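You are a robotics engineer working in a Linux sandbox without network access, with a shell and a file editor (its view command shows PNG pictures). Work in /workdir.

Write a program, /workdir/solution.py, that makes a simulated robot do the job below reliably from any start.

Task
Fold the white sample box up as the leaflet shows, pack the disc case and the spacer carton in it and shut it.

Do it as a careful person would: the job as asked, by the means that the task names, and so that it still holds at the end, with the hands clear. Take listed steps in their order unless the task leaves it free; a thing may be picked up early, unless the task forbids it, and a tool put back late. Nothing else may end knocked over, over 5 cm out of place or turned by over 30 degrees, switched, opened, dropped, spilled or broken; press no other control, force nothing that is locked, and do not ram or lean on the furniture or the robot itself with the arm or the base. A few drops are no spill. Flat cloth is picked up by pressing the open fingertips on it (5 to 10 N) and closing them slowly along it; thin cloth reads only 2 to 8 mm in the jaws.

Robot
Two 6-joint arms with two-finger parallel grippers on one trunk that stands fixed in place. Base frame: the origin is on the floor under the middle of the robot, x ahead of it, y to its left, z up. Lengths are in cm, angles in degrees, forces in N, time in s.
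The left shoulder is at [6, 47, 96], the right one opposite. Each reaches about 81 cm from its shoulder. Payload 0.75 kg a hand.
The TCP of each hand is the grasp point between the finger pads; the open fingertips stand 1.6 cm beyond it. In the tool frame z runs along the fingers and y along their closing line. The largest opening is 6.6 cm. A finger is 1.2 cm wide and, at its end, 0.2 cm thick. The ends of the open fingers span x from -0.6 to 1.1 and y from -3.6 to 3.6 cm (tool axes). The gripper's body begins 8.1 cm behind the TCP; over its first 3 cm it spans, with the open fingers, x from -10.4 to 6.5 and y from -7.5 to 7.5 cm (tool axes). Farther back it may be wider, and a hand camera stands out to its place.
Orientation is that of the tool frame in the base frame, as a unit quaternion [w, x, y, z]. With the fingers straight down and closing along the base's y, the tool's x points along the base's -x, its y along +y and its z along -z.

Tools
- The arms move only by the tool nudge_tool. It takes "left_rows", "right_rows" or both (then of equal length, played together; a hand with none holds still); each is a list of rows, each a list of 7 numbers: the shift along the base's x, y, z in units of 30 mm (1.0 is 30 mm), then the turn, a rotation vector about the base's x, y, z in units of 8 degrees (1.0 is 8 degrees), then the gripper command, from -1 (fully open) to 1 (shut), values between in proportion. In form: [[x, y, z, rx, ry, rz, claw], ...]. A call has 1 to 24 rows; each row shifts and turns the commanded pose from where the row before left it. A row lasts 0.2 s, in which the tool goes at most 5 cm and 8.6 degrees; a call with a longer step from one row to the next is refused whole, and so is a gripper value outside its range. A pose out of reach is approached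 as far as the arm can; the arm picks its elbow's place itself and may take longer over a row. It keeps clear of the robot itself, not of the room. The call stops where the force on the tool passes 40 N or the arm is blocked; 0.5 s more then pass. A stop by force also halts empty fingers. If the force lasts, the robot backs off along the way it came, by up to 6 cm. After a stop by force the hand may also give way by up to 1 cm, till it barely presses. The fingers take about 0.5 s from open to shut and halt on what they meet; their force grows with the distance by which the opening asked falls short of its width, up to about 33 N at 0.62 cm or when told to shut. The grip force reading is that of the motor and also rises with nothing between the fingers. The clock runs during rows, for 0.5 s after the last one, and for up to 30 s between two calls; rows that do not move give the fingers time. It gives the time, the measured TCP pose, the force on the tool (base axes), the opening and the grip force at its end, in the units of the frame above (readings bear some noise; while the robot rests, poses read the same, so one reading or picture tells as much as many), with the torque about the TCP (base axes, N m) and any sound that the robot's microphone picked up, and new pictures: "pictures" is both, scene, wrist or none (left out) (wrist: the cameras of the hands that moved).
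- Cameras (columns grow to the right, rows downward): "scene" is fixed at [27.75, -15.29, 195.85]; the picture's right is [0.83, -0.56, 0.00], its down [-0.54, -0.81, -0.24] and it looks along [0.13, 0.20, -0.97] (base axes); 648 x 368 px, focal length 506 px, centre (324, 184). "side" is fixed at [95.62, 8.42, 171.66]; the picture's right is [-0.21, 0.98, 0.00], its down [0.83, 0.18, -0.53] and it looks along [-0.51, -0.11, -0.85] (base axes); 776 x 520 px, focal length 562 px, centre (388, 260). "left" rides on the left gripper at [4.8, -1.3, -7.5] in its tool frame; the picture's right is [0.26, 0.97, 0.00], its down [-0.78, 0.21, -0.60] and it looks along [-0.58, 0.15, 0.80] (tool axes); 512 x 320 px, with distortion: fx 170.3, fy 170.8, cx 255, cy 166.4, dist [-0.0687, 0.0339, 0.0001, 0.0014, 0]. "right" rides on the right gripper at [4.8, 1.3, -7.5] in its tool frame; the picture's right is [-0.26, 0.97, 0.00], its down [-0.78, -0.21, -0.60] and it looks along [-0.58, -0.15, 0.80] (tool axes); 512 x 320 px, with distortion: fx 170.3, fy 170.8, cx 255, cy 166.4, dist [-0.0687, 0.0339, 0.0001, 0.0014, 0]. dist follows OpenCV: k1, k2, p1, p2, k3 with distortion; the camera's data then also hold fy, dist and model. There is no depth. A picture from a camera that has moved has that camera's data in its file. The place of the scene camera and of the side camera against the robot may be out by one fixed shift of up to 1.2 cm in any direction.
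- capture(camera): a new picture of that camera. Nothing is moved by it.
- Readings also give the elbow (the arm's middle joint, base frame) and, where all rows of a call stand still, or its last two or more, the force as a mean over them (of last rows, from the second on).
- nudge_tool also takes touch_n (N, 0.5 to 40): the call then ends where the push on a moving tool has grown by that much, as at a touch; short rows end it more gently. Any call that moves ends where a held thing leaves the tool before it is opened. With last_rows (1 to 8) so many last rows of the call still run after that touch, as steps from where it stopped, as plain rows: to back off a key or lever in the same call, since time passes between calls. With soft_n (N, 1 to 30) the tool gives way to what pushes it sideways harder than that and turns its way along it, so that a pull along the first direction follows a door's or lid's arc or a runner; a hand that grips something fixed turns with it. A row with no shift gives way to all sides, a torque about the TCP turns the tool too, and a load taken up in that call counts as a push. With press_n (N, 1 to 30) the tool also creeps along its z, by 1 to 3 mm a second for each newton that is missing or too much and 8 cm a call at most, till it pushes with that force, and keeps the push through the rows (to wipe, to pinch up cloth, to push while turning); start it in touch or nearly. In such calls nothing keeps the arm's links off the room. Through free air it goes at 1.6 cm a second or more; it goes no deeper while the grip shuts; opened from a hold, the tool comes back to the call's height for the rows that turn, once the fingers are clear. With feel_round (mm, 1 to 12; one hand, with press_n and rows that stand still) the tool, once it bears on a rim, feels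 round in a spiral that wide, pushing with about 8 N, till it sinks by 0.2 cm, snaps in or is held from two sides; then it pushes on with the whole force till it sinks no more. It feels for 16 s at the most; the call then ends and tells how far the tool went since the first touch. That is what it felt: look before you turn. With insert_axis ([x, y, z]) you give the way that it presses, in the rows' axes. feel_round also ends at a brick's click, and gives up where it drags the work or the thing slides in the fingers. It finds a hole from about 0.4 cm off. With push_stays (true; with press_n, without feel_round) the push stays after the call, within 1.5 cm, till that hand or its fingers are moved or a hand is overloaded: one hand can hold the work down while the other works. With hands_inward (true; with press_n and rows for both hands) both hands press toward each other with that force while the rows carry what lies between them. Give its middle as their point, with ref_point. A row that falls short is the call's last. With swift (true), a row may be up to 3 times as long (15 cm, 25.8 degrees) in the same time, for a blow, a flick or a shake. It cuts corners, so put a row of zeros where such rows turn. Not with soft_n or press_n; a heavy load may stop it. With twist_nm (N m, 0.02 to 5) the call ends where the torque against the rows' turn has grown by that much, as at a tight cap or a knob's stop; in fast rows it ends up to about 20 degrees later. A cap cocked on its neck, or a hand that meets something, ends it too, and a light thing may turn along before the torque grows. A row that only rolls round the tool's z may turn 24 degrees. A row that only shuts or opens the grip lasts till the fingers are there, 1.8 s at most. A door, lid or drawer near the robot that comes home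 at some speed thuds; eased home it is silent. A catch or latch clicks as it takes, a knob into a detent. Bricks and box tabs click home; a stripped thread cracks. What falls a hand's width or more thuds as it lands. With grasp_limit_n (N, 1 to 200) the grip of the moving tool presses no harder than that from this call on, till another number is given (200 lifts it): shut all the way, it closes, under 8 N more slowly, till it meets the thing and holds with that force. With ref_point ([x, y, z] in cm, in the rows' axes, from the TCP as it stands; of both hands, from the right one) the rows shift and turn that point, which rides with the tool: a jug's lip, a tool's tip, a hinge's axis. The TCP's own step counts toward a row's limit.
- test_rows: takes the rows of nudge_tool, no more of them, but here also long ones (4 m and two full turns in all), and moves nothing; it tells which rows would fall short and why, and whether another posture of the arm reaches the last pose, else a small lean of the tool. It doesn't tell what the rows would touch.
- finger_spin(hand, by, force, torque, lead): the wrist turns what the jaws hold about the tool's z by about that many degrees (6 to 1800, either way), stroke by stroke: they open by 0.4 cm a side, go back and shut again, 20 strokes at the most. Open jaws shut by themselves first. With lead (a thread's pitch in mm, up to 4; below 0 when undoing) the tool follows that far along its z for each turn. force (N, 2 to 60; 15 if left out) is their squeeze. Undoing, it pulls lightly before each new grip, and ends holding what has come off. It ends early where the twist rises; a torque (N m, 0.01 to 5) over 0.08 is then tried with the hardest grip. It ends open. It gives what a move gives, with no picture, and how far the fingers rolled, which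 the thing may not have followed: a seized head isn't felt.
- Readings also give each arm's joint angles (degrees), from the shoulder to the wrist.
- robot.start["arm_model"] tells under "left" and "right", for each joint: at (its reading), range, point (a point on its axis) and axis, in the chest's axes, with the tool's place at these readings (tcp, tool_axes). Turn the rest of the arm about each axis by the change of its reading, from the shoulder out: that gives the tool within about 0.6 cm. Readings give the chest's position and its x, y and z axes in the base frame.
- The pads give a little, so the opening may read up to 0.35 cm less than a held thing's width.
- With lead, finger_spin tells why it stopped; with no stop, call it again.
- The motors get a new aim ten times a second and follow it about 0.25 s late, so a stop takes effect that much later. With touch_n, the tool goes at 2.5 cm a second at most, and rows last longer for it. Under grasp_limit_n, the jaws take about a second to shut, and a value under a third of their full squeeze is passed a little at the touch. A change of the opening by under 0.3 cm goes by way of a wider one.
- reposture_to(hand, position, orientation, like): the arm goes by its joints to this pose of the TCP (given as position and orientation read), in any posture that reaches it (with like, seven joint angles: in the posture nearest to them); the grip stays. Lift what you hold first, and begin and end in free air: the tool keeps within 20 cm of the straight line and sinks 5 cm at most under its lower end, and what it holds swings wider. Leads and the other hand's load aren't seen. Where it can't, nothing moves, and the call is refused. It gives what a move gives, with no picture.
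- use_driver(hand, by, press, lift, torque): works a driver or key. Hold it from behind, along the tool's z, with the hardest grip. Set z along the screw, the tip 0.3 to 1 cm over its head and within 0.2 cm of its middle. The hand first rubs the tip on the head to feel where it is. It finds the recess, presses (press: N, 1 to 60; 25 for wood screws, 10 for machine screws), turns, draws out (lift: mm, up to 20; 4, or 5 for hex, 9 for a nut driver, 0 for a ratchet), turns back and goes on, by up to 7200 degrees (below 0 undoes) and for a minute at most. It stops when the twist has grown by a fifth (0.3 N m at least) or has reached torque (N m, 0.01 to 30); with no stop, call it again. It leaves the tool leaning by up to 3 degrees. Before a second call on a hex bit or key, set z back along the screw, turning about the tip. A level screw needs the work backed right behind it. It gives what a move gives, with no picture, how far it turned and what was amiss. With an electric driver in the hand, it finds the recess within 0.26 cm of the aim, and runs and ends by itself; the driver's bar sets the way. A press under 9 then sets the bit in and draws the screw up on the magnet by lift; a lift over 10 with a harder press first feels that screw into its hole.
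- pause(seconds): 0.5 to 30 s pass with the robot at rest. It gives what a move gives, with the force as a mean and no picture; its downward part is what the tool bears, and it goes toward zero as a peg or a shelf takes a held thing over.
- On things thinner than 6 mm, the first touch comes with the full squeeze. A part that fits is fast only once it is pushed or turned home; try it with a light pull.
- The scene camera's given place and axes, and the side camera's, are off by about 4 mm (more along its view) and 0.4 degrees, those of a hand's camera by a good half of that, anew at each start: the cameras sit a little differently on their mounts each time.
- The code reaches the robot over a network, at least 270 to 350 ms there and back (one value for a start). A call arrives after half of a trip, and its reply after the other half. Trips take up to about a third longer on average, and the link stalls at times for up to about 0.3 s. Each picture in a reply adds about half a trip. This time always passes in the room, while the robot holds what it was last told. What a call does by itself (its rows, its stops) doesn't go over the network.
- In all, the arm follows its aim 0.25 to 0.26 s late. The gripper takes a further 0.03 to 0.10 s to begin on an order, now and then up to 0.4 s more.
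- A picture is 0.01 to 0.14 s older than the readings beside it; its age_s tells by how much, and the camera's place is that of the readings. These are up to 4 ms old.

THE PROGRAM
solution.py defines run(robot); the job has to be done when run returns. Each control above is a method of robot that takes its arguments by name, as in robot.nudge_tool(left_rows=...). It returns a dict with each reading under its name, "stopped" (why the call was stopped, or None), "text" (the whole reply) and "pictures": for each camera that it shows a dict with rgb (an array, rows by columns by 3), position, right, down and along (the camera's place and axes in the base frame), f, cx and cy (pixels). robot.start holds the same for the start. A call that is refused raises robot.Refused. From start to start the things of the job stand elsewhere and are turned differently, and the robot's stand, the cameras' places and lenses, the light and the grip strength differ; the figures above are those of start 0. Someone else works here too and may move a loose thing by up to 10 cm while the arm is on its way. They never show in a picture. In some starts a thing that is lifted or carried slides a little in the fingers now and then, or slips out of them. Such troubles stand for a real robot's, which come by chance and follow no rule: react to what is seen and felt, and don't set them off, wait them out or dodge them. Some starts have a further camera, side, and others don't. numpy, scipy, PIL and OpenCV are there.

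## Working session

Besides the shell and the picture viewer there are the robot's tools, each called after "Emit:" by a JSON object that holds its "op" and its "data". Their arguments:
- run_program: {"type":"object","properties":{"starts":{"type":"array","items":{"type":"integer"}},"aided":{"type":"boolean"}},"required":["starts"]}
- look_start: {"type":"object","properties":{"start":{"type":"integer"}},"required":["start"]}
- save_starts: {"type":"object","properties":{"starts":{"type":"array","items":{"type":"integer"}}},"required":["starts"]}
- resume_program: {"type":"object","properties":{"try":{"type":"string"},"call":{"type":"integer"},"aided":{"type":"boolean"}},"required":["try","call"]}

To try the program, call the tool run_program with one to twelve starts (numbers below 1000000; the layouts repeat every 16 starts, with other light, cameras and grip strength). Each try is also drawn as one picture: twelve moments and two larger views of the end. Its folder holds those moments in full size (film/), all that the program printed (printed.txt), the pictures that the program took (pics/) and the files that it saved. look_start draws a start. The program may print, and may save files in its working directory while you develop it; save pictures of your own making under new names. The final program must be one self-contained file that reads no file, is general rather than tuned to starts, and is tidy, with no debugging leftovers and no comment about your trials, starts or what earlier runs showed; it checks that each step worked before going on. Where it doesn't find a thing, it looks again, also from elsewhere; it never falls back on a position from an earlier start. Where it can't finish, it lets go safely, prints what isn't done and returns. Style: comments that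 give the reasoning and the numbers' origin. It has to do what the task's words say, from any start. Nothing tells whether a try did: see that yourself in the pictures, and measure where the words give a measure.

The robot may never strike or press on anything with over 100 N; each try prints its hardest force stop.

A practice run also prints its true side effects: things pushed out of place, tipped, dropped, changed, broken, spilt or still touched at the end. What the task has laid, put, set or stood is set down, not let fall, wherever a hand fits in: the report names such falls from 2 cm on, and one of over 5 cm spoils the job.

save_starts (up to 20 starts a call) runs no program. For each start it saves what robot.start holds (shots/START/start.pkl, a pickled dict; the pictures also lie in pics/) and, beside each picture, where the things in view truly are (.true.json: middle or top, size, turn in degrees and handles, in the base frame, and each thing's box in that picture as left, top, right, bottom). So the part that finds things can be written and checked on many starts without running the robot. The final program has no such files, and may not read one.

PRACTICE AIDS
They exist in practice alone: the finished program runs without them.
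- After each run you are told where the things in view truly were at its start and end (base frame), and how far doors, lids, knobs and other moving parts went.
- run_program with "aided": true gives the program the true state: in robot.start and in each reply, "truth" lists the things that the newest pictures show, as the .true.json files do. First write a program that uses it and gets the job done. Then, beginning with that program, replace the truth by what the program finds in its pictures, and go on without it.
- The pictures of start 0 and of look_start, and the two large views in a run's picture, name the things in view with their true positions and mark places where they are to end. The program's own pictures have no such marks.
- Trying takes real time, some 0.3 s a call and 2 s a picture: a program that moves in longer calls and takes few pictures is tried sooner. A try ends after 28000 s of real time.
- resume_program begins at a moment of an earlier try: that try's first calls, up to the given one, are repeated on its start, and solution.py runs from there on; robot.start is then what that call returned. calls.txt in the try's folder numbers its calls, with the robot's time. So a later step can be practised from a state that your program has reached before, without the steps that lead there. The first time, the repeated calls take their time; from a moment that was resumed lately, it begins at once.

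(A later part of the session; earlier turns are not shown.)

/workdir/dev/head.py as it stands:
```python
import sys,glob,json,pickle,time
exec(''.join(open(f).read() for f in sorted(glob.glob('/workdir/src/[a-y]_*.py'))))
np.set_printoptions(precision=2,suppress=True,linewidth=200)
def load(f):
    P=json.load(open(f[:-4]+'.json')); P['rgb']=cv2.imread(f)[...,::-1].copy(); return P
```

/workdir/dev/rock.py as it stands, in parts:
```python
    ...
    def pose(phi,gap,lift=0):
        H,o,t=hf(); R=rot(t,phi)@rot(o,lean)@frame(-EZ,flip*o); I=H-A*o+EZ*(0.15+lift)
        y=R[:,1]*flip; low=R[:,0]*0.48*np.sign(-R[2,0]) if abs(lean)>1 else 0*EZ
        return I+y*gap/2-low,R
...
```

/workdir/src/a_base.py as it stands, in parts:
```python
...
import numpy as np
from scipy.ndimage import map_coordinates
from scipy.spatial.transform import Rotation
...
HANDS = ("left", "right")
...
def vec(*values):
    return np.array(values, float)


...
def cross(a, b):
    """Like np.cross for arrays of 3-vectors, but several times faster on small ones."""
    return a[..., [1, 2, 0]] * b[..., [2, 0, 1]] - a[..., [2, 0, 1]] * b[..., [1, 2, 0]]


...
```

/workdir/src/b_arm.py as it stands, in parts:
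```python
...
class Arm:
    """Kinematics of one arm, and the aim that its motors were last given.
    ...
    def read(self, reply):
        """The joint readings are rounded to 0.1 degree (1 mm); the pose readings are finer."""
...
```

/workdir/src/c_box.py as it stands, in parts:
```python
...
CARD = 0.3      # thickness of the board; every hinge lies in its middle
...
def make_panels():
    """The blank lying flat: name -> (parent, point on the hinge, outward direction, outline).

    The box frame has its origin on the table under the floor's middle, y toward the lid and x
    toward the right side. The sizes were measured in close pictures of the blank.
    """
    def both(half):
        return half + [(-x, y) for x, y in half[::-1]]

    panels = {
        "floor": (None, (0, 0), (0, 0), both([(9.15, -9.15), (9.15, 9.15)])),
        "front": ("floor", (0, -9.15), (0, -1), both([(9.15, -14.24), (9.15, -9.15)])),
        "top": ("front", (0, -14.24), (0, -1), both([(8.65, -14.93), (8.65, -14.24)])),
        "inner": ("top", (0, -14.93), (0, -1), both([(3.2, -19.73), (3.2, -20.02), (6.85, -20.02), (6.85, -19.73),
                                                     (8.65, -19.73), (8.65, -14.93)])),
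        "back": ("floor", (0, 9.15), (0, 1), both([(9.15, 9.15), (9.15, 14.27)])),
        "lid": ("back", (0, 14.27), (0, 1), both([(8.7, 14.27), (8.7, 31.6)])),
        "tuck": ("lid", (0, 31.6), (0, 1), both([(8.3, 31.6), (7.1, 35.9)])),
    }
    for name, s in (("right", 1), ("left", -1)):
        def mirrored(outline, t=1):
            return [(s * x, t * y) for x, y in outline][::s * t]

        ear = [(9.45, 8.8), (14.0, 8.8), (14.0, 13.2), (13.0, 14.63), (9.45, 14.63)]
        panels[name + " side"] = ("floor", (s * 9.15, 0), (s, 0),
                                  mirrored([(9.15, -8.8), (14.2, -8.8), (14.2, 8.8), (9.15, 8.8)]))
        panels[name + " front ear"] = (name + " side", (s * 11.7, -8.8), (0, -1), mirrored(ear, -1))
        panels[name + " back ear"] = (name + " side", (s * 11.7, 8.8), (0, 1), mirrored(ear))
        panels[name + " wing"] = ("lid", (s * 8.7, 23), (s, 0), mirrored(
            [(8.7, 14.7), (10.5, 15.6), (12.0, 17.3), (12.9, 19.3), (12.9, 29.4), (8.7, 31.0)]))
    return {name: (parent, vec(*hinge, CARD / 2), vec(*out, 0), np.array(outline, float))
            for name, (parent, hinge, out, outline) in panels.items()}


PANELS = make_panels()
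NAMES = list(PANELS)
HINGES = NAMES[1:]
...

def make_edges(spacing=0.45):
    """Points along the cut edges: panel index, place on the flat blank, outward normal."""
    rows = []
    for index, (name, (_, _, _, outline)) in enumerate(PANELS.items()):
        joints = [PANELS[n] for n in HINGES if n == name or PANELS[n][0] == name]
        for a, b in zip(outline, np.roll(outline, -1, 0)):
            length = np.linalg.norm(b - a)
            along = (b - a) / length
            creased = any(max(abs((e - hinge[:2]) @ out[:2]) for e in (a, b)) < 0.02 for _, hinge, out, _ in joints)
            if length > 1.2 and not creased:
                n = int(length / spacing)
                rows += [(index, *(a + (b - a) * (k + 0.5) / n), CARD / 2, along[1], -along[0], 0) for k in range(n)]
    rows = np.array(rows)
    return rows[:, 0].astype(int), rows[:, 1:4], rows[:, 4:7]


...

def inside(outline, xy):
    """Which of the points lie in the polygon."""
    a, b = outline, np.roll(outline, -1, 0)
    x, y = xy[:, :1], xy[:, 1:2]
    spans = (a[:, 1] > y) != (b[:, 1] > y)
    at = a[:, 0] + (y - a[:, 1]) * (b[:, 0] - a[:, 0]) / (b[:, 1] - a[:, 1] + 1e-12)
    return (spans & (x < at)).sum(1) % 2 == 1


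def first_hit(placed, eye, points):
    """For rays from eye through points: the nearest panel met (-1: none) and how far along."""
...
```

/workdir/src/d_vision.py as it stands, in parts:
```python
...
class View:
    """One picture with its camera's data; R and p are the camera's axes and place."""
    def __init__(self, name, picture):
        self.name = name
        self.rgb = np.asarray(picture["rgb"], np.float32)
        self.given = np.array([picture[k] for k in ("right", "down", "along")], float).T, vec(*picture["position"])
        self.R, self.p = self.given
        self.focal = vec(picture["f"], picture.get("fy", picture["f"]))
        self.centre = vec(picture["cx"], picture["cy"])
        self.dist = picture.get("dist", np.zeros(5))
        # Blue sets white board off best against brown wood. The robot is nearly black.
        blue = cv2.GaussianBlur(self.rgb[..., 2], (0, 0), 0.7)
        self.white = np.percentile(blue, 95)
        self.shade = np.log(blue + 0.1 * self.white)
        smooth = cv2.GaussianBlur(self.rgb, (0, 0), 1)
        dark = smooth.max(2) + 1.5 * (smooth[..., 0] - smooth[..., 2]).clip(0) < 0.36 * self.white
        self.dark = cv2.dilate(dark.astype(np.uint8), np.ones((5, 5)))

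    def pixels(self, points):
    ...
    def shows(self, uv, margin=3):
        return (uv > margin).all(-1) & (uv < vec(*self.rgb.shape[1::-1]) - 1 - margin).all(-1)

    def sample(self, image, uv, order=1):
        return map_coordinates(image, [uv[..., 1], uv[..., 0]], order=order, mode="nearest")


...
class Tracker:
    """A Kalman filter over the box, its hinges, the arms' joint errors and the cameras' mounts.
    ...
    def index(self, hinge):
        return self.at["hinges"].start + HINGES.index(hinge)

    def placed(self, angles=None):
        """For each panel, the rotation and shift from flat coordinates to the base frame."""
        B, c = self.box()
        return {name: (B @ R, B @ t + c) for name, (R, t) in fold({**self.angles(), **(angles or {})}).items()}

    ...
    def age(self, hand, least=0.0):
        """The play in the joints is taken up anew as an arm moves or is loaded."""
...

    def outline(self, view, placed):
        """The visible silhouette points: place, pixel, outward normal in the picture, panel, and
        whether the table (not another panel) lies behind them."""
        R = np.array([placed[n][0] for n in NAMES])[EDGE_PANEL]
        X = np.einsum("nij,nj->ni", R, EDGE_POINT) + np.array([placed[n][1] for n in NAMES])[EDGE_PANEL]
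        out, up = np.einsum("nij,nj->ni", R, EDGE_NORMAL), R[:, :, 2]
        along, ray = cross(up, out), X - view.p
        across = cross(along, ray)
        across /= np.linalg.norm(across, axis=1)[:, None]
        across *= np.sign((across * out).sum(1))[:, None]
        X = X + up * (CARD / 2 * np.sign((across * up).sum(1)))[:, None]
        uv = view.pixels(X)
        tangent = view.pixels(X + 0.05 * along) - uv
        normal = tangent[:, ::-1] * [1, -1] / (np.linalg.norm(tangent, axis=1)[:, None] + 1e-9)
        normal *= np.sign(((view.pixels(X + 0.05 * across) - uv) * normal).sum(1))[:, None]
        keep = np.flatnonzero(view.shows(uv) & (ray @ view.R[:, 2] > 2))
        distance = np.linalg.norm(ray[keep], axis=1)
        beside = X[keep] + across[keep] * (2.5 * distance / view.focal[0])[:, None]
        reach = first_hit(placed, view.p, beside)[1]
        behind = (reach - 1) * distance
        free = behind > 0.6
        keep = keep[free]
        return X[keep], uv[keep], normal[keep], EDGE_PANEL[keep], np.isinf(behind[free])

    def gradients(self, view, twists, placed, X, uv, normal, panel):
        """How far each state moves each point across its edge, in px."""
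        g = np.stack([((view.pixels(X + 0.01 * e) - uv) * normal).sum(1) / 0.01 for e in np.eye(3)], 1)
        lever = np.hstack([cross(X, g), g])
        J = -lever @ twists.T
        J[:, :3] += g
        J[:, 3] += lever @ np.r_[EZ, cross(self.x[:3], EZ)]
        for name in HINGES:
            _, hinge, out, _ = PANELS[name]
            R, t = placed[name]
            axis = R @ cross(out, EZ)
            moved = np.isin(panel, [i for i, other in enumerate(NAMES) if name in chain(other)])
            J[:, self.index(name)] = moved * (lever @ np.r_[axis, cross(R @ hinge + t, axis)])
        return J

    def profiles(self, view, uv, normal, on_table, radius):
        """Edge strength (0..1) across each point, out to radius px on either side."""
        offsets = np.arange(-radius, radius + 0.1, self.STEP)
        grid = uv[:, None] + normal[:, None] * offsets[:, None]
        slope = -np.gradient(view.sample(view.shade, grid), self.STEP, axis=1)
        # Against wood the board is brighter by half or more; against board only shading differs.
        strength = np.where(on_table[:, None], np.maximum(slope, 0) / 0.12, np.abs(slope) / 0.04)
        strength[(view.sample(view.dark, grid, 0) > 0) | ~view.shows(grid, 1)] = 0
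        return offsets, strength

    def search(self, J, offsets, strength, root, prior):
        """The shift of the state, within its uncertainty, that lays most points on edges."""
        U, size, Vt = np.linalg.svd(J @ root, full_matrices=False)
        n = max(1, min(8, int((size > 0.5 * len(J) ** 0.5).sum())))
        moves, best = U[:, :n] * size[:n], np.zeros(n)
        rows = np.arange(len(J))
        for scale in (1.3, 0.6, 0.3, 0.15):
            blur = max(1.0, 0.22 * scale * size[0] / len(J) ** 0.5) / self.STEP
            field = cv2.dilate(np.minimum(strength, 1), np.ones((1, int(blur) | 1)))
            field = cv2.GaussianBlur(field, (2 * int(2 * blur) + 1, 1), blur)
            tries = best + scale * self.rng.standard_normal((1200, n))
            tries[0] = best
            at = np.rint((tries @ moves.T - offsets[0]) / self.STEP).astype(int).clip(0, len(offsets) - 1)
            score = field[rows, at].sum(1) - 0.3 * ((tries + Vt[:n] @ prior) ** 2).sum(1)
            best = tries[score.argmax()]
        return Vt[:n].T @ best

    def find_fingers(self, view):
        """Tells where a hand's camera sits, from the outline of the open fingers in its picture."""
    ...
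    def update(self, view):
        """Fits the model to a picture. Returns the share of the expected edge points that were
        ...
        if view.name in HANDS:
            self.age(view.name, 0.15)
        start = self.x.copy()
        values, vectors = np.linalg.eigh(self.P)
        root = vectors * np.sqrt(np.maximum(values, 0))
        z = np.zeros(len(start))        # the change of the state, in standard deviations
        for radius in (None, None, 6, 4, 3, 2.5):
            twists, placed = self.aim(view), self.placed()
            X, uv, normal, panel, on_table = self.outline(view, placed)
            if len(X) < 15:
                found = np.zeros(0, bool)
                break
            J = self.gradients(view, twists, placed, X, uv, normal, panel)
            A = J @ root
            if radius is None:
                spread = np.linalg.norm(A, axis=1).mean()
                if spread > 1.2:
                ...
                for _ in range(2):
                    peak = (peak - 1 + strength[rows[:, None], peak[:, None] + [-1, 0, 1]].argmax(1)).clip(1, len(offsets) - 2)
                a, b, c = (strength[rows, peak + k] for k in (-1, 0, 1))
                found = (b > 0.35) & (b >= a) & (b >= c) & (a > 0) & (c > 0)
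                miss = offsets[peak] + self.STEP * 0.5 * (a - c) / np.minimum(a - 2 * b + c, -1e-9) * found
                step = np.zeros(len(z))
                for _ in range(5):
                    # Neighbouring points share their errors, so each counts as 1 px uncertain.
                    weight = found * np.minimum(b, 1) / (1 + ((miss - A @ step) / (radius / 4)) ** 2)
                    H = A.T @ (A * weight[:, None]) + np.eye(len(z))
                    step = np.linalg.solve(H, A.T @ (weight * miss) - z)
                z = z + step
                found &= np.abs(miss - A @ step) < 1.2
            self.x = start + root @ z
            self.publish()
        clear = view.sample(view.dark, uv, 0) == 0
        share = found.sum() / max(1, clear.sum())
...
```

```bash
cd /workdir; python -c "
import json
d=json.load(open('shots/9/pics/000_scene.true.json'))
for t in d['things']: print({k:v for k,v in t.items() if k not in ('box',)})
" | cut -c1-520; cat runs/012*/printed.txt | cut -c1-200 | head -70
```

```text
{'name': 'white sample box', 'centre': [39.9, 0.0, 74.1], 'size': [18.3, 18.3, 0.3], 'yaw': -7.0, 'tilt': 0, 'foot_top_z': [74.0, 74.3]}
{'name': 'disc case', 'centre': [37.9, -31.0, 75.1], 'size': [12.8, 5.4, 2.3], 'yaw': -148.0, 'tilt': 0, 'foot_top_z': [74.0, 76.3]}
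{'name': 'white sample box inside', 'top': [39.9, 0.2, 74.3], 'size': [15.6, 14.6], 'yaw': -7.0}
{'name': 'spacer carton', 'centre': [52.0, -32.1, 75.1], 'size': [11.5, 5.0, 2.2], 'yaw': -54.0, 'tilt': 0, 'foot_top_z': [74.0, 76.2]}
{'name': 'white sample box left side', 'centre': [28.3, 1.5, 74.1], 'moves': 'turns', 'axis': [0.12, 0.99, 0.0], 'pivot': [30.8, 1.2, 74.1], 'now': -0.0, 'shut_open': [90.0, 0.0]}
{'name': 'white sample box back wall', 'centre': [41.3, 11.7, 74.1], 'moves': 'turns', 'axis': [0.99, -0.12, 0.0], 'pivot': [41.0, 9.1, 74.1], 'now': -0.0, 'shut_open': [90.0, 0.0]}
{'name': 'white sample box left back ear', 'centre': [29.7, 13.0, 74.1], 'handles': [[31.0, 15.1, 74.1]], 'moves': 'turns', 'axis': [0.99, -0.12, 0.0], 'pivot': [29.3, 10.2, 74.1], 'now': 0.0, 'shut_open': [90.0, 0.0]}
{'name': 'white sample box front wall', 'centre': [38.5, -11.6, 74.1], 'moves': 'turns', 'axis': [-0.99, 0.12, 0.0], 'pivot': [38.8, -9.0, 74.1], 'now': -0.0, 'shut_open': [90.0, 0.0]}
{'name': 'white sample box left front ear', 'centre': [26.9, -10.2, 74.1], 'handles': [[27.6, -12.6, 74.1]], 'moves': 'turns', 'axis': [-0.99, 0.12, 0.0], 'pivot': [27.2, -7.3, 74.1], 'now': -0.0, 'shut_open': [90.0, 0.0]}
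{'name': 'white sample box right side', 'centre': [51.5, -1.4, 74.1], 'moves': 'turns', 'axis': [-0.12, -0.99, 0.0], 'pivot': [49.0, -1.1, 74.1], 'now': 0.0, 'shut_open': [90.0, 0.0]}
{'name': 'white sample box wall top', 'centre': [38.1, -14.5, 74.1], 'moves': 'turns', 'axis': [-0.99, 0.12, 0.0], 'pivot': [38.2, -14.1, 74.1], 'now': -0.0, 'shut_open': [90.0, 0.0]}
{'name': 'white sample box right back ear', 'centre': [52.9, 10.2, 74.1], 'handles': [[52.8, 12.5, 74.1]], 'moves': 'turns', 'axis': [0.99, -0.12, 0.0], 'pivot': [52.7, 7.4, 74.1], 'now': 0.0, 'shut_open': [90.0, 0.0]}
{'name': 'white sample box inner wall', 'centre': [37.8, -17.3, 74.1], 'handles': [[37.6, -19.0, 74.1]], 'moves': 'turns', 'axis': [-0.99, 0.12, 0.0], 'pivot': [38.1, -14.8, 74.1], 'now': -0.0, 'shut_open': [90.0, 0.0]}
{'name': 'white sample box lid', 'centre': [42.7, 22.8, 74.1], 'moves': 'turns', 'axis': [0.99, -0.12, 0.0], 'pivot': [41.6, 14.2, 74.1], 'now': 0.0, 'shut_open': [90.0, 0.0]}
{'name': 'white sample box left lid wing', 'centre': [32.1, 24.4, 74.1], 'handles': [[30.7, 25.8, 74.1]], 'moves': 'turns', 'axis': [0.12, 0.99, 0.0], 'pivot': [34.0, 23.9, 74.1], 'now': 0.0, 'shut_open': [90.0, 0.0]}
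{'name': 'white sample box right front ear', 'centre': [50.1, -13.0, 74.1], 'handles': [[49.4, -15.2, 74.1]], 'moves': 'turns', 'axis': [-0.99, 0.12, 0.0], 'pivot': [50.5, -10.1, 74.1], 'now': -0.0, 'shut_open': [90.0, 0.0]}
===== left left side lean 0 1 15 8 2 [ 1.11  0.64  1.37 -0.04  1.1   2.58]
#13 ready l tip [-11.35  -0.02   0.82] miss [-0.01 -0.02  0.07] F [ 0.5 -1.7 -0.4] gap 6.61 0.0  ([39.9, 0.0], -7.0, 0)
#14 down l tip [-11.45   0.14  -0.32] miss [-0.1   0.15 -0.47] F [ 1.4 -3.9 10. ] gap 6.61 0.0  ([39.9, 0.0], -7.0, 0)
#15 down l tip [-11.48   0.2   -0.32] miss [-0.1   0.15 -0.47] F [ 1.4 -3.9 10. ] gap 6.61 0.0  ([39.9, 0.0], -7.0, 0)
#16 shut l tip [-11.27   0.22  -0.29] miss [-0.17  0.22 -0.46] F [-1.1 -0.8 11.2] gap 6.05 8.8  ([39.9, 0.1], -7.0, 0)
#17 phi 25 l tip [-10.62   0.42   0.78] miss [ 0.13  0.44 -0.79] F [ 1.4 -4.9  8.2] gap 4.76 0.0 LS=8 ([39.8, 0.2], -7.0, 0)
#19 away l tip [-11.02  -0.13   7.68] miss [ 0.02 -0.13 -0.02] F [ 1.1 -2.4 -1.3] gap 6.61 0.1 LS=8 ([40.1, 0.0], -7.0, 0)
#20 wait l tip [-11.01  -0.1    7.7 ] miss [ 0.03 -0.1   0.  ] F [ 1.7 -0.6 -0.1] gap 6.61 0.0 LS=8 ([40.1, 0.0], -7.0, 0)
===== left left wing lean 0 1 22 14 2 [ 0.71  0.22  2.09 -0.04  0.79  2.19]
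#29 ready l tip [-10.09  23.02   0.65] miss [-0.04  0.02 -0.06] F [ 1.9 -1.3 -0.6] gap 6.61 0.2 LS=8 ([40.1, 0.0], -7.0, 0)
#30 down l tip [-10.21  23.07  -0.05] miss [-0.17  0.07 -0.17] F [ 1.2  0.4 18.5] gap 6.61 0.1 LS=8 ([40.1, 0.0], -7.0, 0)
#31 down l tip [-10.23  23.12  -0.08] miss [-0.17  0.07 -0.17] F [ 1.2  0.4 18.5] gap 6.61 0.1 LS=8 ([40.1, 0.0], -7.0, 0)
#32 shut l tip [-10.02  23.17  -0.04] miss [-0.22  0.17 -0.16] F [-1.7  0.2 19. ] gap 5.94 11.9 LS=8 ([40.0, 0.0], -7.0, 0)
#33 phi 12 l tip [-9.88 23.17  0.65] miss [-0.13  0.2  -0.25] F [-2.3  0.1 16.8] gap 5.82 12.2 LS=8 LW=20 ([40.0, 0.0], -7.0, 0)
#34 phi 25 l tip [-9.41 23.3   1.04] miss [ 0.01  0.31 -0.47] F [-0.8 -2.  10. ] gap 4.68 0.1 LS=8 LW=13 ([39.9, 0.1], -7.0, 0)
#36 away l tip [-9.83 22.99  7.7 ] miss [-0.09 -0.01  0.04] F [-1.1  0.6 -1. ] gap 6.61 0.0 LS=8 LW=13 tuck=1 ([40.2, -0.1], -7.0, 0)
#37 wait l tip [-9.78 22.98  7.74] miss [-0.04 -0.01  0.08] F [-1.5  0.6 -0.2] gap 6.61 0.1 LS=8 LW=13 tuck=1 ([40.2, -0.1], -7.0, 0)
===== left tuck lean 0 1 22 20 2 [0.33 0.39 1.82 0.06 0.92 0.18]
#44 ready l tip [ 0.02 33.1   0.77] miss [0.02 0.05 0.02] F [ 0.3  0.4 -0.6] gap 6.61 0.1 LS=8 LW=13 tuck=1 ([40.2, -0.1], -7.0, 0)
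#45 down l tip [-0.15 33.18 -0.05] miss [-0.15  0.13 -0.19] F [ 1.8 -0.4 18.2] gap 6.61 0.1 LS=8 LW=13 tuck=1 ([40.2, -0.1], -7.0, 0)
#46 down l tip [-0.15 33.16 -0.01] miss [-0.15  0.13 -0.19] F [ 1.8 -0.4 18.2] gap 6.61 0.1 LS=8 LW=13 tuck=1 ([40.2, -0.1], -7.0, 0)
#47 shut l tip [-0.16 32.96  0.  ] miss [-0.16  0.17 -0.16] F [ 1.5 -0.2 19.5] gap 5.88 17.4 LS=8 LW=13 tuck=1 ([40.2, 0.0], -7.0, 0)
#48 phi 8 l tip [-0.24 33.23  0.42] miss [-0.23  0.41 -0.28] F [ 1.3  2.8 19.2] gap 4.84 0.0 LS=8 LW=13 ([40.2, -0.2], -7.0, 0)
#49 phi 16 l tip [-0.29 33.14  0.71] miss [-0.29  0.47 -0.4 ] F [-0.8  2.9 17.5] gap 4.79 0.1 LS=8 LW=13 ([40.2, -0.2], -7.0, 0)
#50 phi 24 l tip [-0.33 32.94  0.98] miss [-0.33  0.47 -0.52] F [ 2.4  3.9 18.5] gap 4.59 0.1 LS=8 LW=13 ([40.2, -0.2], -7.0, 0)
#51 phi 32 l tip [-0.32 32.69  1.19] miss [-0.32  0.5  -0.62] F [ 3.2  4.8 18.1] gap 4.34 0.1 LS=8 LW=13 ([40.2, -0.2], -7.0, 0)
#52 phi 40 l tip [-0.34 32.6   1.54] miss [-0.34  0.72 -0.53] F [ 3.9  5.2 20.7] gap 4.59 0.1 LS=8 LW=13 ([40.2, -0.2], -7.0, 0)
#54 away l tip [ 0.1  32.38  8.27] miss [ 0.09  0.09 -0.14] F [ 1.  -1.  -1.8] gap 6.61 0.0 LS=8 LW=13 ([40.1, -0.3], -7.0, 0)
#55 wait l tip [ 0.09 32.36  8.31] miss [ 0.09  0.07 -0.1 ] F [ 0.8 -0.2 -0.9] gap 6.61 0.0 LS=8 LW=13 ([40.1, -0.3], -7.0, 0)
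===== right right side lean -40 -1 22 14 2 None
===== right inner lean 0 1 22 14 2 [ 0.74  0.45  1.72  0.04  0.94 -2.31]
#62 ready r tip [  0.05 -16.87   0.78] miss [0.05 0.01 0.03] F [0.7 0.7 0.2] gap 6.61 0.0 LS=8 LW=13 ([40.1, -0.3], -7.0, 0)
#63 down r tip [  0.05 -16.84   0.15] miss [0.05 0.03 0.  ] F [ 0.4  1.3 20.5] gap 6.58 0.0 LS=8 LW=13 ([40.1, -0.3], -7.0, 0)
#64 down r tip [  0.03 -16.88   0.1 ] miss [0.05 0.03 0.  ] F [ 0.4  1.3 20.5] gap 6.58 0.0 LS=8 LW=13 ([40.1, -0.3], -7.0, 0)
#65 shut r tip [  0.03 -16.62   0.07] miss [ 0.03  0.   -0.08] F [-1.  -1.1 22.2] gap 6.02 12.1 LS=8 top=1 LW=13 ([40.1, -0.3], -7.0, 0)
#66 phi 20 r tip [  0.05 -16.61   1.26] miss [ 0.04 -0.2  -0.09] F [ 1.9 -4.5 19.5] gap 5.6 10.1 LS=8 top=12 inner=13 LW=13 ([40.1, -0.3], -7.0, 0)
#67 phi 40 r tip [ -0.05 -16.32   1.99] miss [-0.05 -0.55 -0.16] F [ -4.1 -11.4  24.9] gap 5.04 11.6 LS=8 top=8 inner=39 LW=13 ([40.1, -0.3], -7.0, 0)
#69 away r tip [  0.12 -16.17   8.43] miss [ 0.12 -0.06  0.01] F [ 1.2  0.5 -1.2] gap 6.55 0.0 LS=8 inner=14 LW=13 ([40.4, 0.4], -7.0, 0)
#70 wait r tip [  0.09 -16.14   8.44] miss [ 0.09 -0.04  0.03] F [ 0.8  0.6 -0.6] gap 6.55 0.0 LS=8 inner=14 LW=13 ([40.4, 0.4], -7.0, 0)
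```

```bash
cd /workdir; cat dev/t6.py | head -70; cat dev/t4.py
```

```text
exec(open('/workdir/dev/head.py').read())
from scipy.ndimage import gaussian_filter1d
V=[]
for h,P,R,p in pickle.load(open('runs/014_start13/views.pkl','rb')):
    v=View(h,P); v.R,v.p=R,p; v.blue=cv2.GaussianBlur(v.rgb[...,2],(0,0),.7); v.grey=v.rgb.mean(2); V.append(v)
print(len(V))
# polylines (card on the left of travel), ridges
lines=dict(
 e0=[(0,-19.73),(3.1,-19.73)],tab=[(3.45,-20.02),(6.6,-20.02)],e1=[(6.9,-19.73),(8.65,-19.73),(8.85,-14.93)],
 fear=[(9.4,-14.63),(13,-14.63),(14.05,-12.7),(14.05,-8.9)],side=[(14.25,-8.8),(14.25,8.8)],bear=[(14.05,8.9),(14.05,12.7),(13,14.63),(9.4,14.63)],
 wing=[(8.8,14.9),(10,15.3),(11.1,16.2),(12.1,17.6),(12.9,19.4),(12.9,29.1),(8.7,30.7)],tuck=[(8.3,31.6),(7.1,35.8),(0,35.8)],
 slot=[(6.7,-8.2),(3.3,-8.2)][::-1],slot2=[(3.3,-8.7),(6.7,-8.7)][::-1],slot3=[(6.85,-8.2),(6.85,-8.7)],slot4=[(3.2,-8.7),(3.2,-8.2)])
ridges=dict(side=[(9.15,-8),(9.15,8)],front=[(0,-9.15),(2.5,-9.15)],back=[(0,9.15),(8,9.15)],fear=[(10,-8.8),(13.5,-8.8)],bear=[(10,8.8),(13.5,8.8)],top=[(0,-14.58),(8,-14.58)],lid=[(0,14.27),(8,14.27)],
 wing=[(8.7,16),(8.7,30)],tuck=[(0,31.6),(7.5,31.6)],slit=[(9.25,-14),(9.25,-9.5)],slit2=[(9.25,9.5),(9.25,14)])
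pts=[];S=[]
for kind,D in enumerate((lines,ridges)):
    for n,l in D.items():
        i0=len(pts); pts+=l
        for i in range(i0,len(pts)-1):
            Ln=np.linalg.norm(np.subtract(pts[i+1],pts[i])); m=max(1,int(Ln/.4))
            for u in (np.arange(m)+.5)/m:
                for s in(1,-1): S.append((i,u,s,kind+n.startswith('slit')))
p0=np.array(pts,float); pts=p0.copy(); S=np.array(S); I=S[:,0].astype(int); U=S[:,1:2]; SX=np.c_[S[:,2],0*U+1]; K=S[:,3]
fixed=np.zeros(p0.shape,bool); n0=sum(map(len,lines.values())); fixed[n0:n0+6]=True
for it,rad in enumerate((6,5,4,3,3,3)):
    n=p0.size; H=np.diag(np.where(fixed,1e8,30.).ravel()); b=H@(p0-pts).ravel(); store=[]; res=[]
    for v in V:
        X=np.c_[(pts[I]*(1-U)+pts[I+1]*U)*SX,0*U]; t=pts[I+1]-pts[I]; t/=np.linalg.norm(t,axis=1)[:,None]; N=np.c_[np.c_[t[:,1],-t[:,0]]*SX,0*U]
        X[:,2]=.3  # the cut face is brown: the white top face ends at the top edge
        uv=v.pixels(X); tt=v.pixels(X+.05*cross(EZ,N))-uv; nn=tt[:,::-1]*[1,-1]; nn/=np.linalg.norm(nn,axis=1)[:,None]+1e-9; sc=((v.pixels(X+.05*N)-uv)*nn).sum(1)/.05; nn*=np.sign(sc)[:,None]; sc=np.abs(sc)
        k=np.arange(-rad,rad+.1,.5); G=uv[:,None]+nn[:,None]*k[:,None]; g=-np.gradient(v.sample(v.blue,G),axis=1)/2.5
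        bad=(v.sample(v.dark,G,0)>0).any(1)
        kk=np.linspace(-1,1,41); G2=v.pixels(X[:,None]+N[:,None]*kk[:,None]); pr=sum(v.sample(v.grey,G2+d*tt[:,None]) for d in(-3,-1.5,0,1.5,3))/5
        rr=np.where((K==1)[:,None],gaussian_filter1d(pr,4,axis=1,order=2)*16/.8,gaussian_filter1d(pr,2,axis=1,order=2)*4/3); rr[:,np.abs(kk)>.5]=0
        def peak(g,k):
            j=g.argmax(1).clip(1,len(k)-2); i=np.arange(len(j)); a,b_,c=g[i,j-1],g[i,j],g[i,j+1]; return k[j]+(k[1]-k[0])*.5*(a-c)/np.minimum(a-2*b_+c,-1e-9),(b_>1)&(b_>=a)&(b_>=c)&(a!=0)&(c!=0)
        d,ok=peak(g,k); d2,ok2=peak(rr,kk); bad2=(v.sample(v.dark,G2,0)>0).any(1)&(K==1)
        d=np.where(K>0,d2*sc,d); ok=np.where(K>0,ok2&~bad2&(sc>4),ok&~bad)&v.shows(uv,8)&((X-v.p)@v.R[:,2]>3)
        gr=np.stack([((v.pixels(X+.01*e)-uv)*nn).sum(1)/.01 for e in np.eye(3)],1); Jc=-np.c_[cross(X-v.p,gr),gr]
        Jp=np.zeros((len(X),n)); r=np.arange(len(X))
        for c in(0,1): Jp[r,2*I+c]+=gr[:,c]*SX[:,c]*(1-U[:,0]); Jp[r,2*I+2+c]+=gr[:,c]*SX[:,c]*U[:,0]
        sig=np.where(K>0,np.maximum(.5,.06*sc),.35); w=ok/sig**2/(1+(d/sig/(rad/2))**2); d=np.where(ok,d,0)
        Hc=Jc.T@(Jc*w[:,None])+np.diag([1e4]*3+[10]*3); Hx=Jc.T@(Jp*w[:,None]); bc=Jc.T@(w*d); Hi=np.linalg.inv(Hc)
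        H+=Jp.T@(Jp*w[:,None])-Hx.T@Hi@Hx; b+=Jp.T@(w*d)-Hx.T@Hi@bc; store.append((Hi,Hx,bc)); res.append((np.where(ok,d,np.nan),sc,((v.p-X)*N).sum(1)/v.p[2]))
    dp=np.linalg.solve(H,b); pts+=dp.reshape(-1,2)
    for v,(Hi,Hx,bc) in zip(V,store):
        dc=Hi@(bc-Hx@dp); v.R=turn(dc[:3])@v.R; v.p=v.p+dc[3:]
    R_=np.array([r[0] for r in res]); print(it,[np.nanmedian(np.abs(R_[:,K==k])).round(2) for k in(0,1,2)],[np.isfinite(R_[:,K==k]).sum() for k in(0,1,2)])
i=0
for D in(lines,ridges):
    for n,l in D.items(): print(n,pts[i:i+len(l)].round(2).tolist()); i+=len(l)
sc=np.array([r[1] for r in res]); fc=np.array([r[2] for r in res])
for lo,hi in((-9,-1),(-1,-.3),(-.3,.3),(.3,.7),(.7,1.2),(1.2,9)):
    m=(fc>lo)&(fc<hi)&(K==0); print(lo,hi,np.nanmedian((R_/sc)[m]).round(3),np.nanmedian(R_[m]).round(2),np.isfinite(R_[m]).sum())
k=26; ys,xs=np.meshgrid(np.arange(-21,37,1/k),np.arange(0,15,1/k)); acc=0;ws=0
for v in V:
  for s in(1,-1):
    G=np.stack([s*xs,ys,0*xs+.3],-1); u=v.pixels(G).astype('f'); im=cv2.remap(v.rgb[...,::-1].copy(),u[...,0],u[...,1],cv2.INTER_CUBIC)/v.white*190
    d=G-v.p; D=np.linalg.norm(d,axis=-1); w=(v.p[2]/D**3)**2*cv2.remap(cv2.erode(1-v.dark,np.ones((3,3))),u[...,0],u[...,1],cv2.INTER_NEAREST)*((d@v.R)[...,2]>.4*D)
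    acc=acc+im*w[...,None]; ws=ws+w
im=(acc/(ws[...,None]+1e-30)).clip(0,255).astype('u1').copy()
for x,y in pts: cv2.circle(im,(int((y+21)*k+.5),int(x*k+.5)),1,(0,0,255),-1)
cv2.imwrite('dev/a.png',im)
exec(open('/workdir/dev/head.py').read())
d=glob.glob('runs/%s*'%sys.argv[1])[0]; s=int(d.split('start')[1]); st=pickle.load(open(f'shots/{s%16}/start.pkl','rb'))
am,L=pickle.load(open(d+'/log.pkl','rb'))
arms={h:Arm(h,st) for h in HANDS}; T=Tracker(arms); T.x[:4]=[38.2,-2.6,74,np.radians(-1)]; ims=[]
for f in sorted(glob.glob(d+'/pics/*.png'))[4:11]:
    h=f.split('_')[-1][:-4]; v=View(h,load(f))
    if h in HANDS:
        a=arms[h]; best=min(L,key=lambda l:np.linalg.norm(np.array(l['r'][h+'_position'])+Rotation.from_quat(np.roll(l['r'][h+'_orientation'],-1)).apply([4.73,1.23*a.sense,-7.54])-v.p)); a.read(best['r']); T.age(h); T.find_fingers(v); p0=a.pose()[0]
    r=T.update(v); print(f[-14:],r,T.x[:4],h in HANDS and (a.pose()[0]-p0,T.x[T.at[h]],np.degrees(a.error)))
    im=(255*(v.rgb[...,::-1]/255)**.7).astype('u1'); im=cv2.resize(im,None,fx=1.5,fy=1.5); uv,found,_=T.last
    for u,k in zip(uv,found): cv2.circle(im,(int(u[0]*1.5),int(u[1]*1.5)),1,(0,200,0) if k else (0,0,255),-1)
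    if h in HANDS: ims.append(im)
cv2.imwrite('dev/a.png',np.vstack([np.hstack(ims[:2]),np.hstack(ims[3:5])]))
```

View /workdir/runs/014_start13/v009l.jpg

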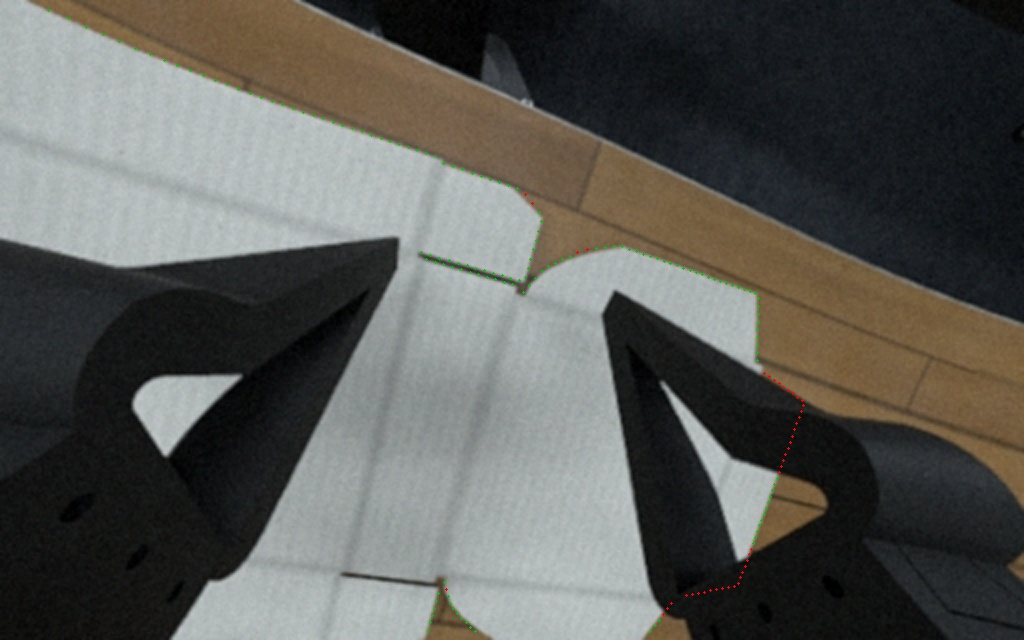

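```bash
cd /workdir; python - <<'E'
import re
s=open('src/c_box.py').read()
a=s.index('    panels = {'); b=s.index('    return {name: (parent')
s=s[:a]+'''    panels = {
        "floor": (None, (0, 0), (0, 0), both([(9.15, -9.15), (9.15, 9.15)])),
        "front": ("floor", (0, -9.15), (0, -1), both([(9.25, -14.24), (9.25, -9.15)])),
        "top": ("front", (0, -14.24), (0, -1), both([(8.89, -14.93), (8.89, -14.24)])),
        "inner": ("top", (0, -14.93), (0, -1), both([(3.2, -19.87), (3.2, -20.16), (6.85, -20.16), (6.85, -19.87),
                                                     (8.61, -19.87), (8.89, -14.93)])),
        "back": ("floor", (0, 9.15), (0, 1), both([(9.2, 9.15), (9.2, 14.27)])),
        "lid": ("back", (0, 14.27), (0, 1), both([(8.68, 14.27), (8.68, 31.52)])),
        "tuck": ("lid", (0, 31.52), (0, 1), both([(8.24, 31.52), (7.05, 35.83)])),
    }
    for name, s in (("right", 1), ("left", -1)):
        def mirrored(outline, t=1):
            return [(s * x, t * y) for x, y in outline][::s * t]

        panels[name + " side"] = ("floor", (s * 9.15, 0), (s, 0),
                                  mirrored([(9.15, -8.8), (14.26, -8.8), (14.26, 8.8), (9.15, 8.8)]))
        for end, t, tip in (("front", -1, 14.83), ("back", 1, 14.67)):
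            panels[f"{name} {end} ear"] = (name + " side", (s * 11.7, t * 8.8), (0, t), mirrored(
                [(9.5, 8.8), (14.07, 8.8), (14.07, tip - 2), (13.07, tip), (9.5, tip)], t))
        panels[name + " wing"] = ("lid", (s * 8.68, 23), (s, 0), mirrored(
            [(8.68, 14.8), (9.94, 15.22), (11.12, 16.33), (12.07, 17.75), (13.0, 19.59), (13.0, 29.21), (8.68, 30.93)]))
'''+s[b:]
a=s.index('def make_edges'); b=s.index('def inside')
s=s[:a]+'''def make_marks(spacing=0.45):
    """Points along what a picture shows of the box: the cut edges, and dark lines on the inner
    face. Each has its panel, its place on the flat blank, its normal, and for a line the hinge
    that has to lie flat for it to show (floor: none)."""
    lines = []
    for name, (parent, hinge, out, outline) in PANELS.items():
        joints = [PANELS[n] for n in HINGES if n == name or PANELS[n][0] == name]
        for a, b in zip(outline, np.roll(outline, -1, 0)):
            creased = [max(abs((e - at[:2]) @ way[:2]) for e in (a, b)) < 0.02 for _, at, way, _ in joints]
            if not any(creased):
                lines.append((name, a, b, None))
            elif name not in ("top", "inner") and abs((a - hinge[:2]) @ out[:2]) < 0.02 and parent:
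                lines.append((name, a + 0.05 * (b - a), b + 0.05 * (a - b), name))
    lines += [("floor", vec(s * 3.4, -8.5), vec(s * 6.7, -8.5), "floor") for s in (1, -1)]     # the slots
    rows = []
    for name, a, b, crease in lines:
        length = np.linalg.norm(b - a)
        n = int(length / spacing / (2 if crease in HINGES else 1)) * (length > 1.2)
        rows += [(NAMES.index(name), NAMES.index(crease) if crease else -1, *(a + (b - a) * (k + 0.5) / n), CARD / 2,
                  (b - a)[1] / length, (a - b)[0] / length, 0) for k in range(n)]
    rows = np.array(rows)
    return rows[:, 0].astype(int), rows[:, 1].astype(int), rows[:, 2:5], rows[:, 5:8]


MARK_PANEL, MARK_CREASE, MARK_POINT, MARK_NORMAL = make_marks()


'''+s[b:]
open('src/c_box.py','w').write(s)

s=open('src/d_vision.py').read()
s=s.replace('''        self.shade = np.log(blue + 0.1 * self.white)
''','''        self.blue = blue
''')
a=s.index('    def outline(self'); b=s.index('    def gradients')
s=s[:a]+'''    def outline(self, view, placed):
        """The visible marks: place, pixel, normal in the picture, panel, px per cm across them,
        and their kind (0: an edge before the table, 1: before another panel, 2: a dark line)."""
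        R = np.array([placed[n][0] for n in NAMES])[MARK_PANEL]
        X = np.einsum("nij,nj->ni", R, MARK_POINT) + np.array([placed[n][1] for n in NAMES])[MARK_PANEL]
        out, up = np.einsum("nij,nj->ni", R, MARK_NORMAL), R[:, :, 2]
        # The cut faces are brown, so the white ends at the rim of the face turned to the camera.
        facing = ((view.p - X) * up).sum(1)
        X = X + up * (CARD / 2 * np.sign(facing))[:, None]
        uv = view.pixels(X)
        tangent = view.pixels(X + 0.05 * cross(up, out)) - uv
        normal = tangent[:, ::-1] * [1, -1] / (np.linalg.norm(tangent, axis=1)[:, None] + 1e-9)
        scale = ((view.pixels(X + 0.05 * out) - uv) * normal).sum(1) / 0.05
        normal, scale = normal * np.sign(scale)[:, None], np.abs(scale)
        line, distance = MARK_CREASE >= 0, np.linalg.norm(X - view.p, axis=1)
        flat = np.r_[True, np.abs(self.x[self.at["hinges"]]) < 0.1][MARK_CREASE]
        keep = np.flatnonzero(view.shows(uv) & ((X - view.p) @ view.R[:, 2] > 2) & (scale * self.breadth()[MARK_PANEL] > 3)
                              & (np.abs(facing) > 0.1 * distance) & (~line | flat & (facing > 0) & (scale > 3.5)))
        margin = out[keep] * np.minimum(2.5 / scale[keep], 1.5)[:, None]
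        within, beside = ((first_hit(placed, view.p, X[keep] + s * margin)[1] - 1) * distance[keep] for s in (-0.6, 1))
        free = (within > -0.3) & (beside > np.where(line[keep], -0.3, 0.6))
        keep, kind = keep[free], np.where(line[keep], 2, np.isfinite(beside))[free]
        return X[keep], uv[keep], normal[keep], MARK_PANEL[keep], scale[keep], kind

'''.replace(" & (scale * self.breadth()[MARK_PANEL] > 3)"," & (scale > 0.7)")+s[b:]
a=s.index('    def profiles(self'); b=s.index('    def search')
s=s[:a]+'''    def profiles(self, view, uv, normal, scale, kind, radius):
        """How clearly (1: well) each mark shows at each offset across it, out to radius px."""
        offsets = np.arange(-radius - 6, radius + 6.1, self.STEP)
        grid = uv[:, None] + normal[:, None] * offsets[:, None]
        along = normal[:, None, ::-1] * [1, -1]
        shade = sum(view.sample(view.blue, grid + k * along) for k in (-1.5, 0, 1.5)) / 3
        level = cv2.dilate(shade, np.ones((1, 13))) + 0.1 * view.white
        slope = -np.gradient(shade, self.STEP, axis=1) / level
        # Against wood the board is brighter by half or more; against board only shading differs.
        strength = np.where(kind[:, None] == 0, np.maximum(slope, 0) / 0.09, np.abs(slope) / 0.04)
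        for i in np.flatnonzero(kind == 2):     # a crease is 0.5 cm wide and about a tenth darker
            width = np.clip(0.17 * scale[i], 1, 3) / self.STEP
            strength[i] = np.maximum(gaussian_filter1d(shade[i], width, order=2), 0) * width ** 2 / level[i] / 0.02
        dark = (view.sample(view.dark, grid, 0) > 0) & (kind[:, None] < 2)
        strength[dark | ~view.shows(grid, 1)] = 0
        return offsets[12:-12], strength[:, 12:-12]

'''+s[b:]
s=s.replace("X, uv, normal, panel, on_table = self.outline","X, uv, normal, panel, scale, kind = self.outline").replace("uv, normal, on_table,","uv, normal, scale, kind,")
s=s.replace("weight = found * np.minimum(b, 1) / (1","weight = found * np.minimum(b, 1) * np.where(kind == 0, 1, 0.4) / (1")
open('src/d_vision.py','w').write(s)
s=open('src/a_base.py').read()
s=s.replace("import map_coordinates","import gaussian_filter1d, map_coordinates")
open('src/a_base.py','w').write(s)
E
cat > dev/t4.py <<'E'
exec(open('/workdir/dev/head.py').read())
d=glob.glob('runs/%s*'%sys.argv[1])[0]; s=int(d.split('start')[1]); st=pickle.load(open(f'shots/{s%16}/start.pkl','rb'))
tb=json.load(open(f'shots/{s%16}/pics/000_scene.true.json'))['things'][0]
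am,L=pickle.load(open(d+'/log.pkl','rb'))
arms={h:Arm(h,st) for h in HANDS}; T=Tracker(arms); T.x[:4]=[*tb['centre'][:2],74,np.radians(tb['yaw'])]; ims=[]
for f in sorted(glob.glob(d+'/pics/*.png'))[4:]:
    h=f.split('_')[-1][:-4]; v=View(h,load(f))
    if h in HANDS:
        a=arms[h]; best=min(L,key=lambda l:np.linalg.norm(np.array(l['r'][h+'_position'])+Rotation.from_quat(np.roll(l['r'][h+'_orientation'],-1)).apply([4.73,1.23*a.sense,-7.54])-v.p)); a.read(best['r']); T.age(h); T.find_fingers(v); p0=a.pose()[0]-T.x[:3]
    t=time.time(); r=T.update(v); print(f[-14:],'%.2f %d'%r,'%.2fs'%(time.time()-t),T.x[:3],*((a.pose()[0]-T.x[:3]-p0,np.degrees(a.error)) if h in HANDS else ()))
    im=(255*(v.rgb[...,::-1]/255)**.7).astype('u1'); im=cv2.resize(im,None,fx=1.5,fy=1.5); uv,found,_=T.last
    for u,k in zip(uv,found): cv2.circle(im,(int(u[0]*1.5+.7),int(u[1]*1.5+.7)),1,(0,200,0) if k else (0,0,255),-1)
    if h in HANDS: ims.append(im)
ims=ims[::len(ims)//4]
cv2.imwrite('dev/a.png',np.vstack([np.hstack(ims[:2]),np.hstack(ims[2:4])]))
E
python dev/t4.py 014
```

```text
/003_scene.png 0.98 527 0.18s [46.98  5.16 74.05]
s/006_left.png 0.98 197 0.16s [47.23  5.13 74.06] [0.03 0.17 0.04] [ 0.46  0.02  0.28 -2.35 -0.19  1.27]
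s/010_left.png 1.00 255 0.14s [47.6   5.23 74.14] [-0.01  0.12  0.09] [ 0.06 -0.05 -0.09 -2.57 -0.01  0.61]
s/014_left.png 1.01 232 0.14s [47.55  5.35 74.1 ] [-0.   -0.09 -0.11] [-0.05  0.02  0.13 -2.28 -0.34  0.44]
s/017_left.png 0.97 267 0.14s [47.53  5.34 74.12] [-0.02 -0.04  0.07] [-0.02 -0.09  0.11 -2.25 -0.16  0.43]
s/021_left.png 1.03 266 0.15s [47.41  5.34 74.1 ] [-0.03 -0.22 -0.04] [ 0.19 -0.15  0.34 -2.16 -0.41  0.56]
s/025_left.png 0.98 305 0.16s [47.42  5.3  74.08] [-0.   -0.04  0.04] [ 0.22 -0.11  0.22 -2.26 -0.2   0.66]
s/028_left.png 1.07 153 0.12s [47.39  5.2  74.08] [0.12 0.07 0.04] [ 0.22 -0.02  0.06 -2.54 -0.07  1.02]
s/032_left.png 1.01 303 0.18s [47.39  5.17 74.07] [0.07 0.03 0.05] [ 0.22 -0.05  0.05 -2.45 -0.13  0.84]
s/036_left.png 0.95 140 0.10s [47.41  5.15 74.02] [0.12 0.03 0.16] [ 0.18 -0.05 -0.1  -2.36 -0.04  0.86]
s/039_left.png 0.96 194 0.10s [47.42  5.13 74.01] [ 0.01 -0.09  0.07] [ 0.28  0.08 -0.19 -2.16  0.01  0.78]
s/043_left.png 1.03 332 0.17s [47.39  5.1  74.  ] [ 0.02 -0.12  0.03] [ 0.39  0.15 -0.17 -2.22 -0.15  0.79]
s/046_left.png 1.01 338 0.17s [47.39  5.08 73.99] [-0.01 -0.04  0.  ] [ 0.41  0.2  -0.22 -2.12 -0.06  0.77]
s/050_left.png 1.10 276 0.14s [47.4   5.09 73.98] [0.06 0.04 0.05] [ 0.34  0.13 -0.16 -2.47 -0.13  0.96]
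s/054_left.png 1.04 73 0.07s [47.4   5.09 73.99] [ 0.04 -0.    0.  ] [ 0.31  0.14 -0.17 -2.39 -0.15  0.84]
s/057_left.png 1.00 204 0.10s [47.39  5.1  73.99] [ 0.02 -0.02 -0.01] [ 0.3   0.13 -0.14 -2.27 -0.2   0.61]
s/061_left.png 0.99 174 0.09s [47.39  5.08 73.99] [ 0.07 -0.03  0.15] [ 0.28  0.08 -0.25 -2.11 -0.    0.73]
s/065_left.png 1.07 333 0.15s [47.39  5.07 73.98] [ 0.02 -0.11  0.03] [ 0.42  0.18 -0.23 -2.12 -0.13  0.77]
s/069_left.png 0.99 231 0.10s [47.39  5.06 73.98] [ 0.01 -0.1   0.1 ] [ 0.41  0.12 -0.23 -2.06  0.01  0.78]
s/073_left.png 1.05 109 0.08s [47.39  5.03 73.97] [0.11 0.03 0.07] [ 0.33  0.17 -0.3  -2.39 -0.05  1.  ]
s/077_left.png 1.05 169 0.10s [47.4   5.03 73.96] [0.05 0.05 0.03] [ 0.32  0.16 -0.24 -2.37 -0.13  0.97]
s/080_left.png 0.98 122 0.06s [47.4   5.03 73.96] [ 0.07 -0.05  0.1 ] [ 0.39  0.15 -0.33 -2.12 -0.02  0.78]
s/084_left.png 0.97 151 0.09s [47.39  5.02 73.97] [ 0.05 -0.01  0.03] [ 0.4   0.21 -0.31 -2.27 -0.09  0.79]
s/088_left.png 0.99 231 0.12s [47.39  5.03 73.96] [ 0.03 -0.02  0.08] [ 0.4   0.15 -0.26 -2.18 -0.06  0.96]
s/091_left.png 1.05 86 0.11s [47.39  5.03 73.95] [-0.03 -0.02  0.02] [ 0.44  0.2  -0.24 -2.12 -0.01  0.78]
/097_right.png 0.97 304 0.19s [47.15  4.74 73.94] [-0.4   2.05  0.95] [ 2.38  1.36 -1.98 -5.55 -0.27 -1.7 ]
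/100_right.png 0.99 161 0.10s [47.14  4.72 73.93] [0.13 0.03 0.04] [ 2.36  1.25 -1.77 -5.78 -0.57 -1.  ]
/104_right.png 0.99 254 0.14s [47.28  4.82 73.9 ] [ 0.1  -0.17  0.08] [ 2.24  1.17 -1.63 -5.87 -0.86 -1.16]
/107_right.png 0.99 276 0.13s [47.29  4.83 73.9 ] [ 0.   -0.01 -0.02] [ 2.23  1.18 -1.59 -5.88 -0.92 -1.18]
/111_right.png 0.99 128 0.08s [47.29  4.82 73.89] [-0.22  0.05  0.05] [ 2.32  1.14 -1.59 -5.46 -0.64 -1.26]
/114_right.png 1.01 121 0.09s [47.27  4.78 73.88] [-0.04 -0.06  0.04] [ 2.29  0.93 -1.24 -5.56 -0.82 -1.1 ]
/118_right.png 0.97 259 0.14s [47.24  4.72 73.87] [-0.16 -0.11 -0.  ] [ 2.31  0.65 -0.58 -5.73 -1.09 -1.26]
/121_right.png 0.96 204 0.11s [47.25  4.72 73.87] [0.   0.02 0.04] [ 2.32  0.68 -0.68 -5.78 -1.16 -1.23]
/125_right.png 0.98 172 0.11s [47.27  4.73 73.86] [ 0.03 -0.1   0.02] [ 2.23  0.74 -0.75 -5.92 -1.13 -1.07]
/129_right.png 0.93 252 0.14s [47.27  4.71 73.84] [-0.05 -0.08  0.01] [ 2.23  0.63 -0.49 -5.83 -1.27 -1.39]
/132_right.png 0.99 167 0.11s [47.27  4.68 73.83] [-0.23  0.17 -0.05] [ 2.49  0.76 -0.57 -5.62 -1.28 -0.99]
/136_right.png 0.97 169 0.08s [47.25  4.66 73.83] [-0.13 -0.04 -0.  ] [ 2.4   0.59 -0.36 -5.72 -1.22 -1.18]
/139_right.png 0.95 174 0.12s [47.26  4.66 73.82] [-0.05 -0.05  0.04] [ 2.37  0.55 -0.36 -5.71 -1.09 -1.16]
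/142_right.png 0.94 151 0.08s [47.26  4.65 73.81] [ 0.04 -0.02  0.05] [ 2.3   0.56 -0.37 -5.9  -1.45 -1.05]
/146_right.png 1.10 152 0.09s [47.28  4.65 73.8 ] [-0.03 -0.09  0.02] [ 2.28  0.55 -0.3  -5.93 -1.23 -1.08]
/150_right.png 0.93 262 0.15s [47.34  4.69 73.8 ] [-0.04  0.01  0.03] [ 2.3   0.7  -0.57 -5.88 -1.25 -1.27]
```

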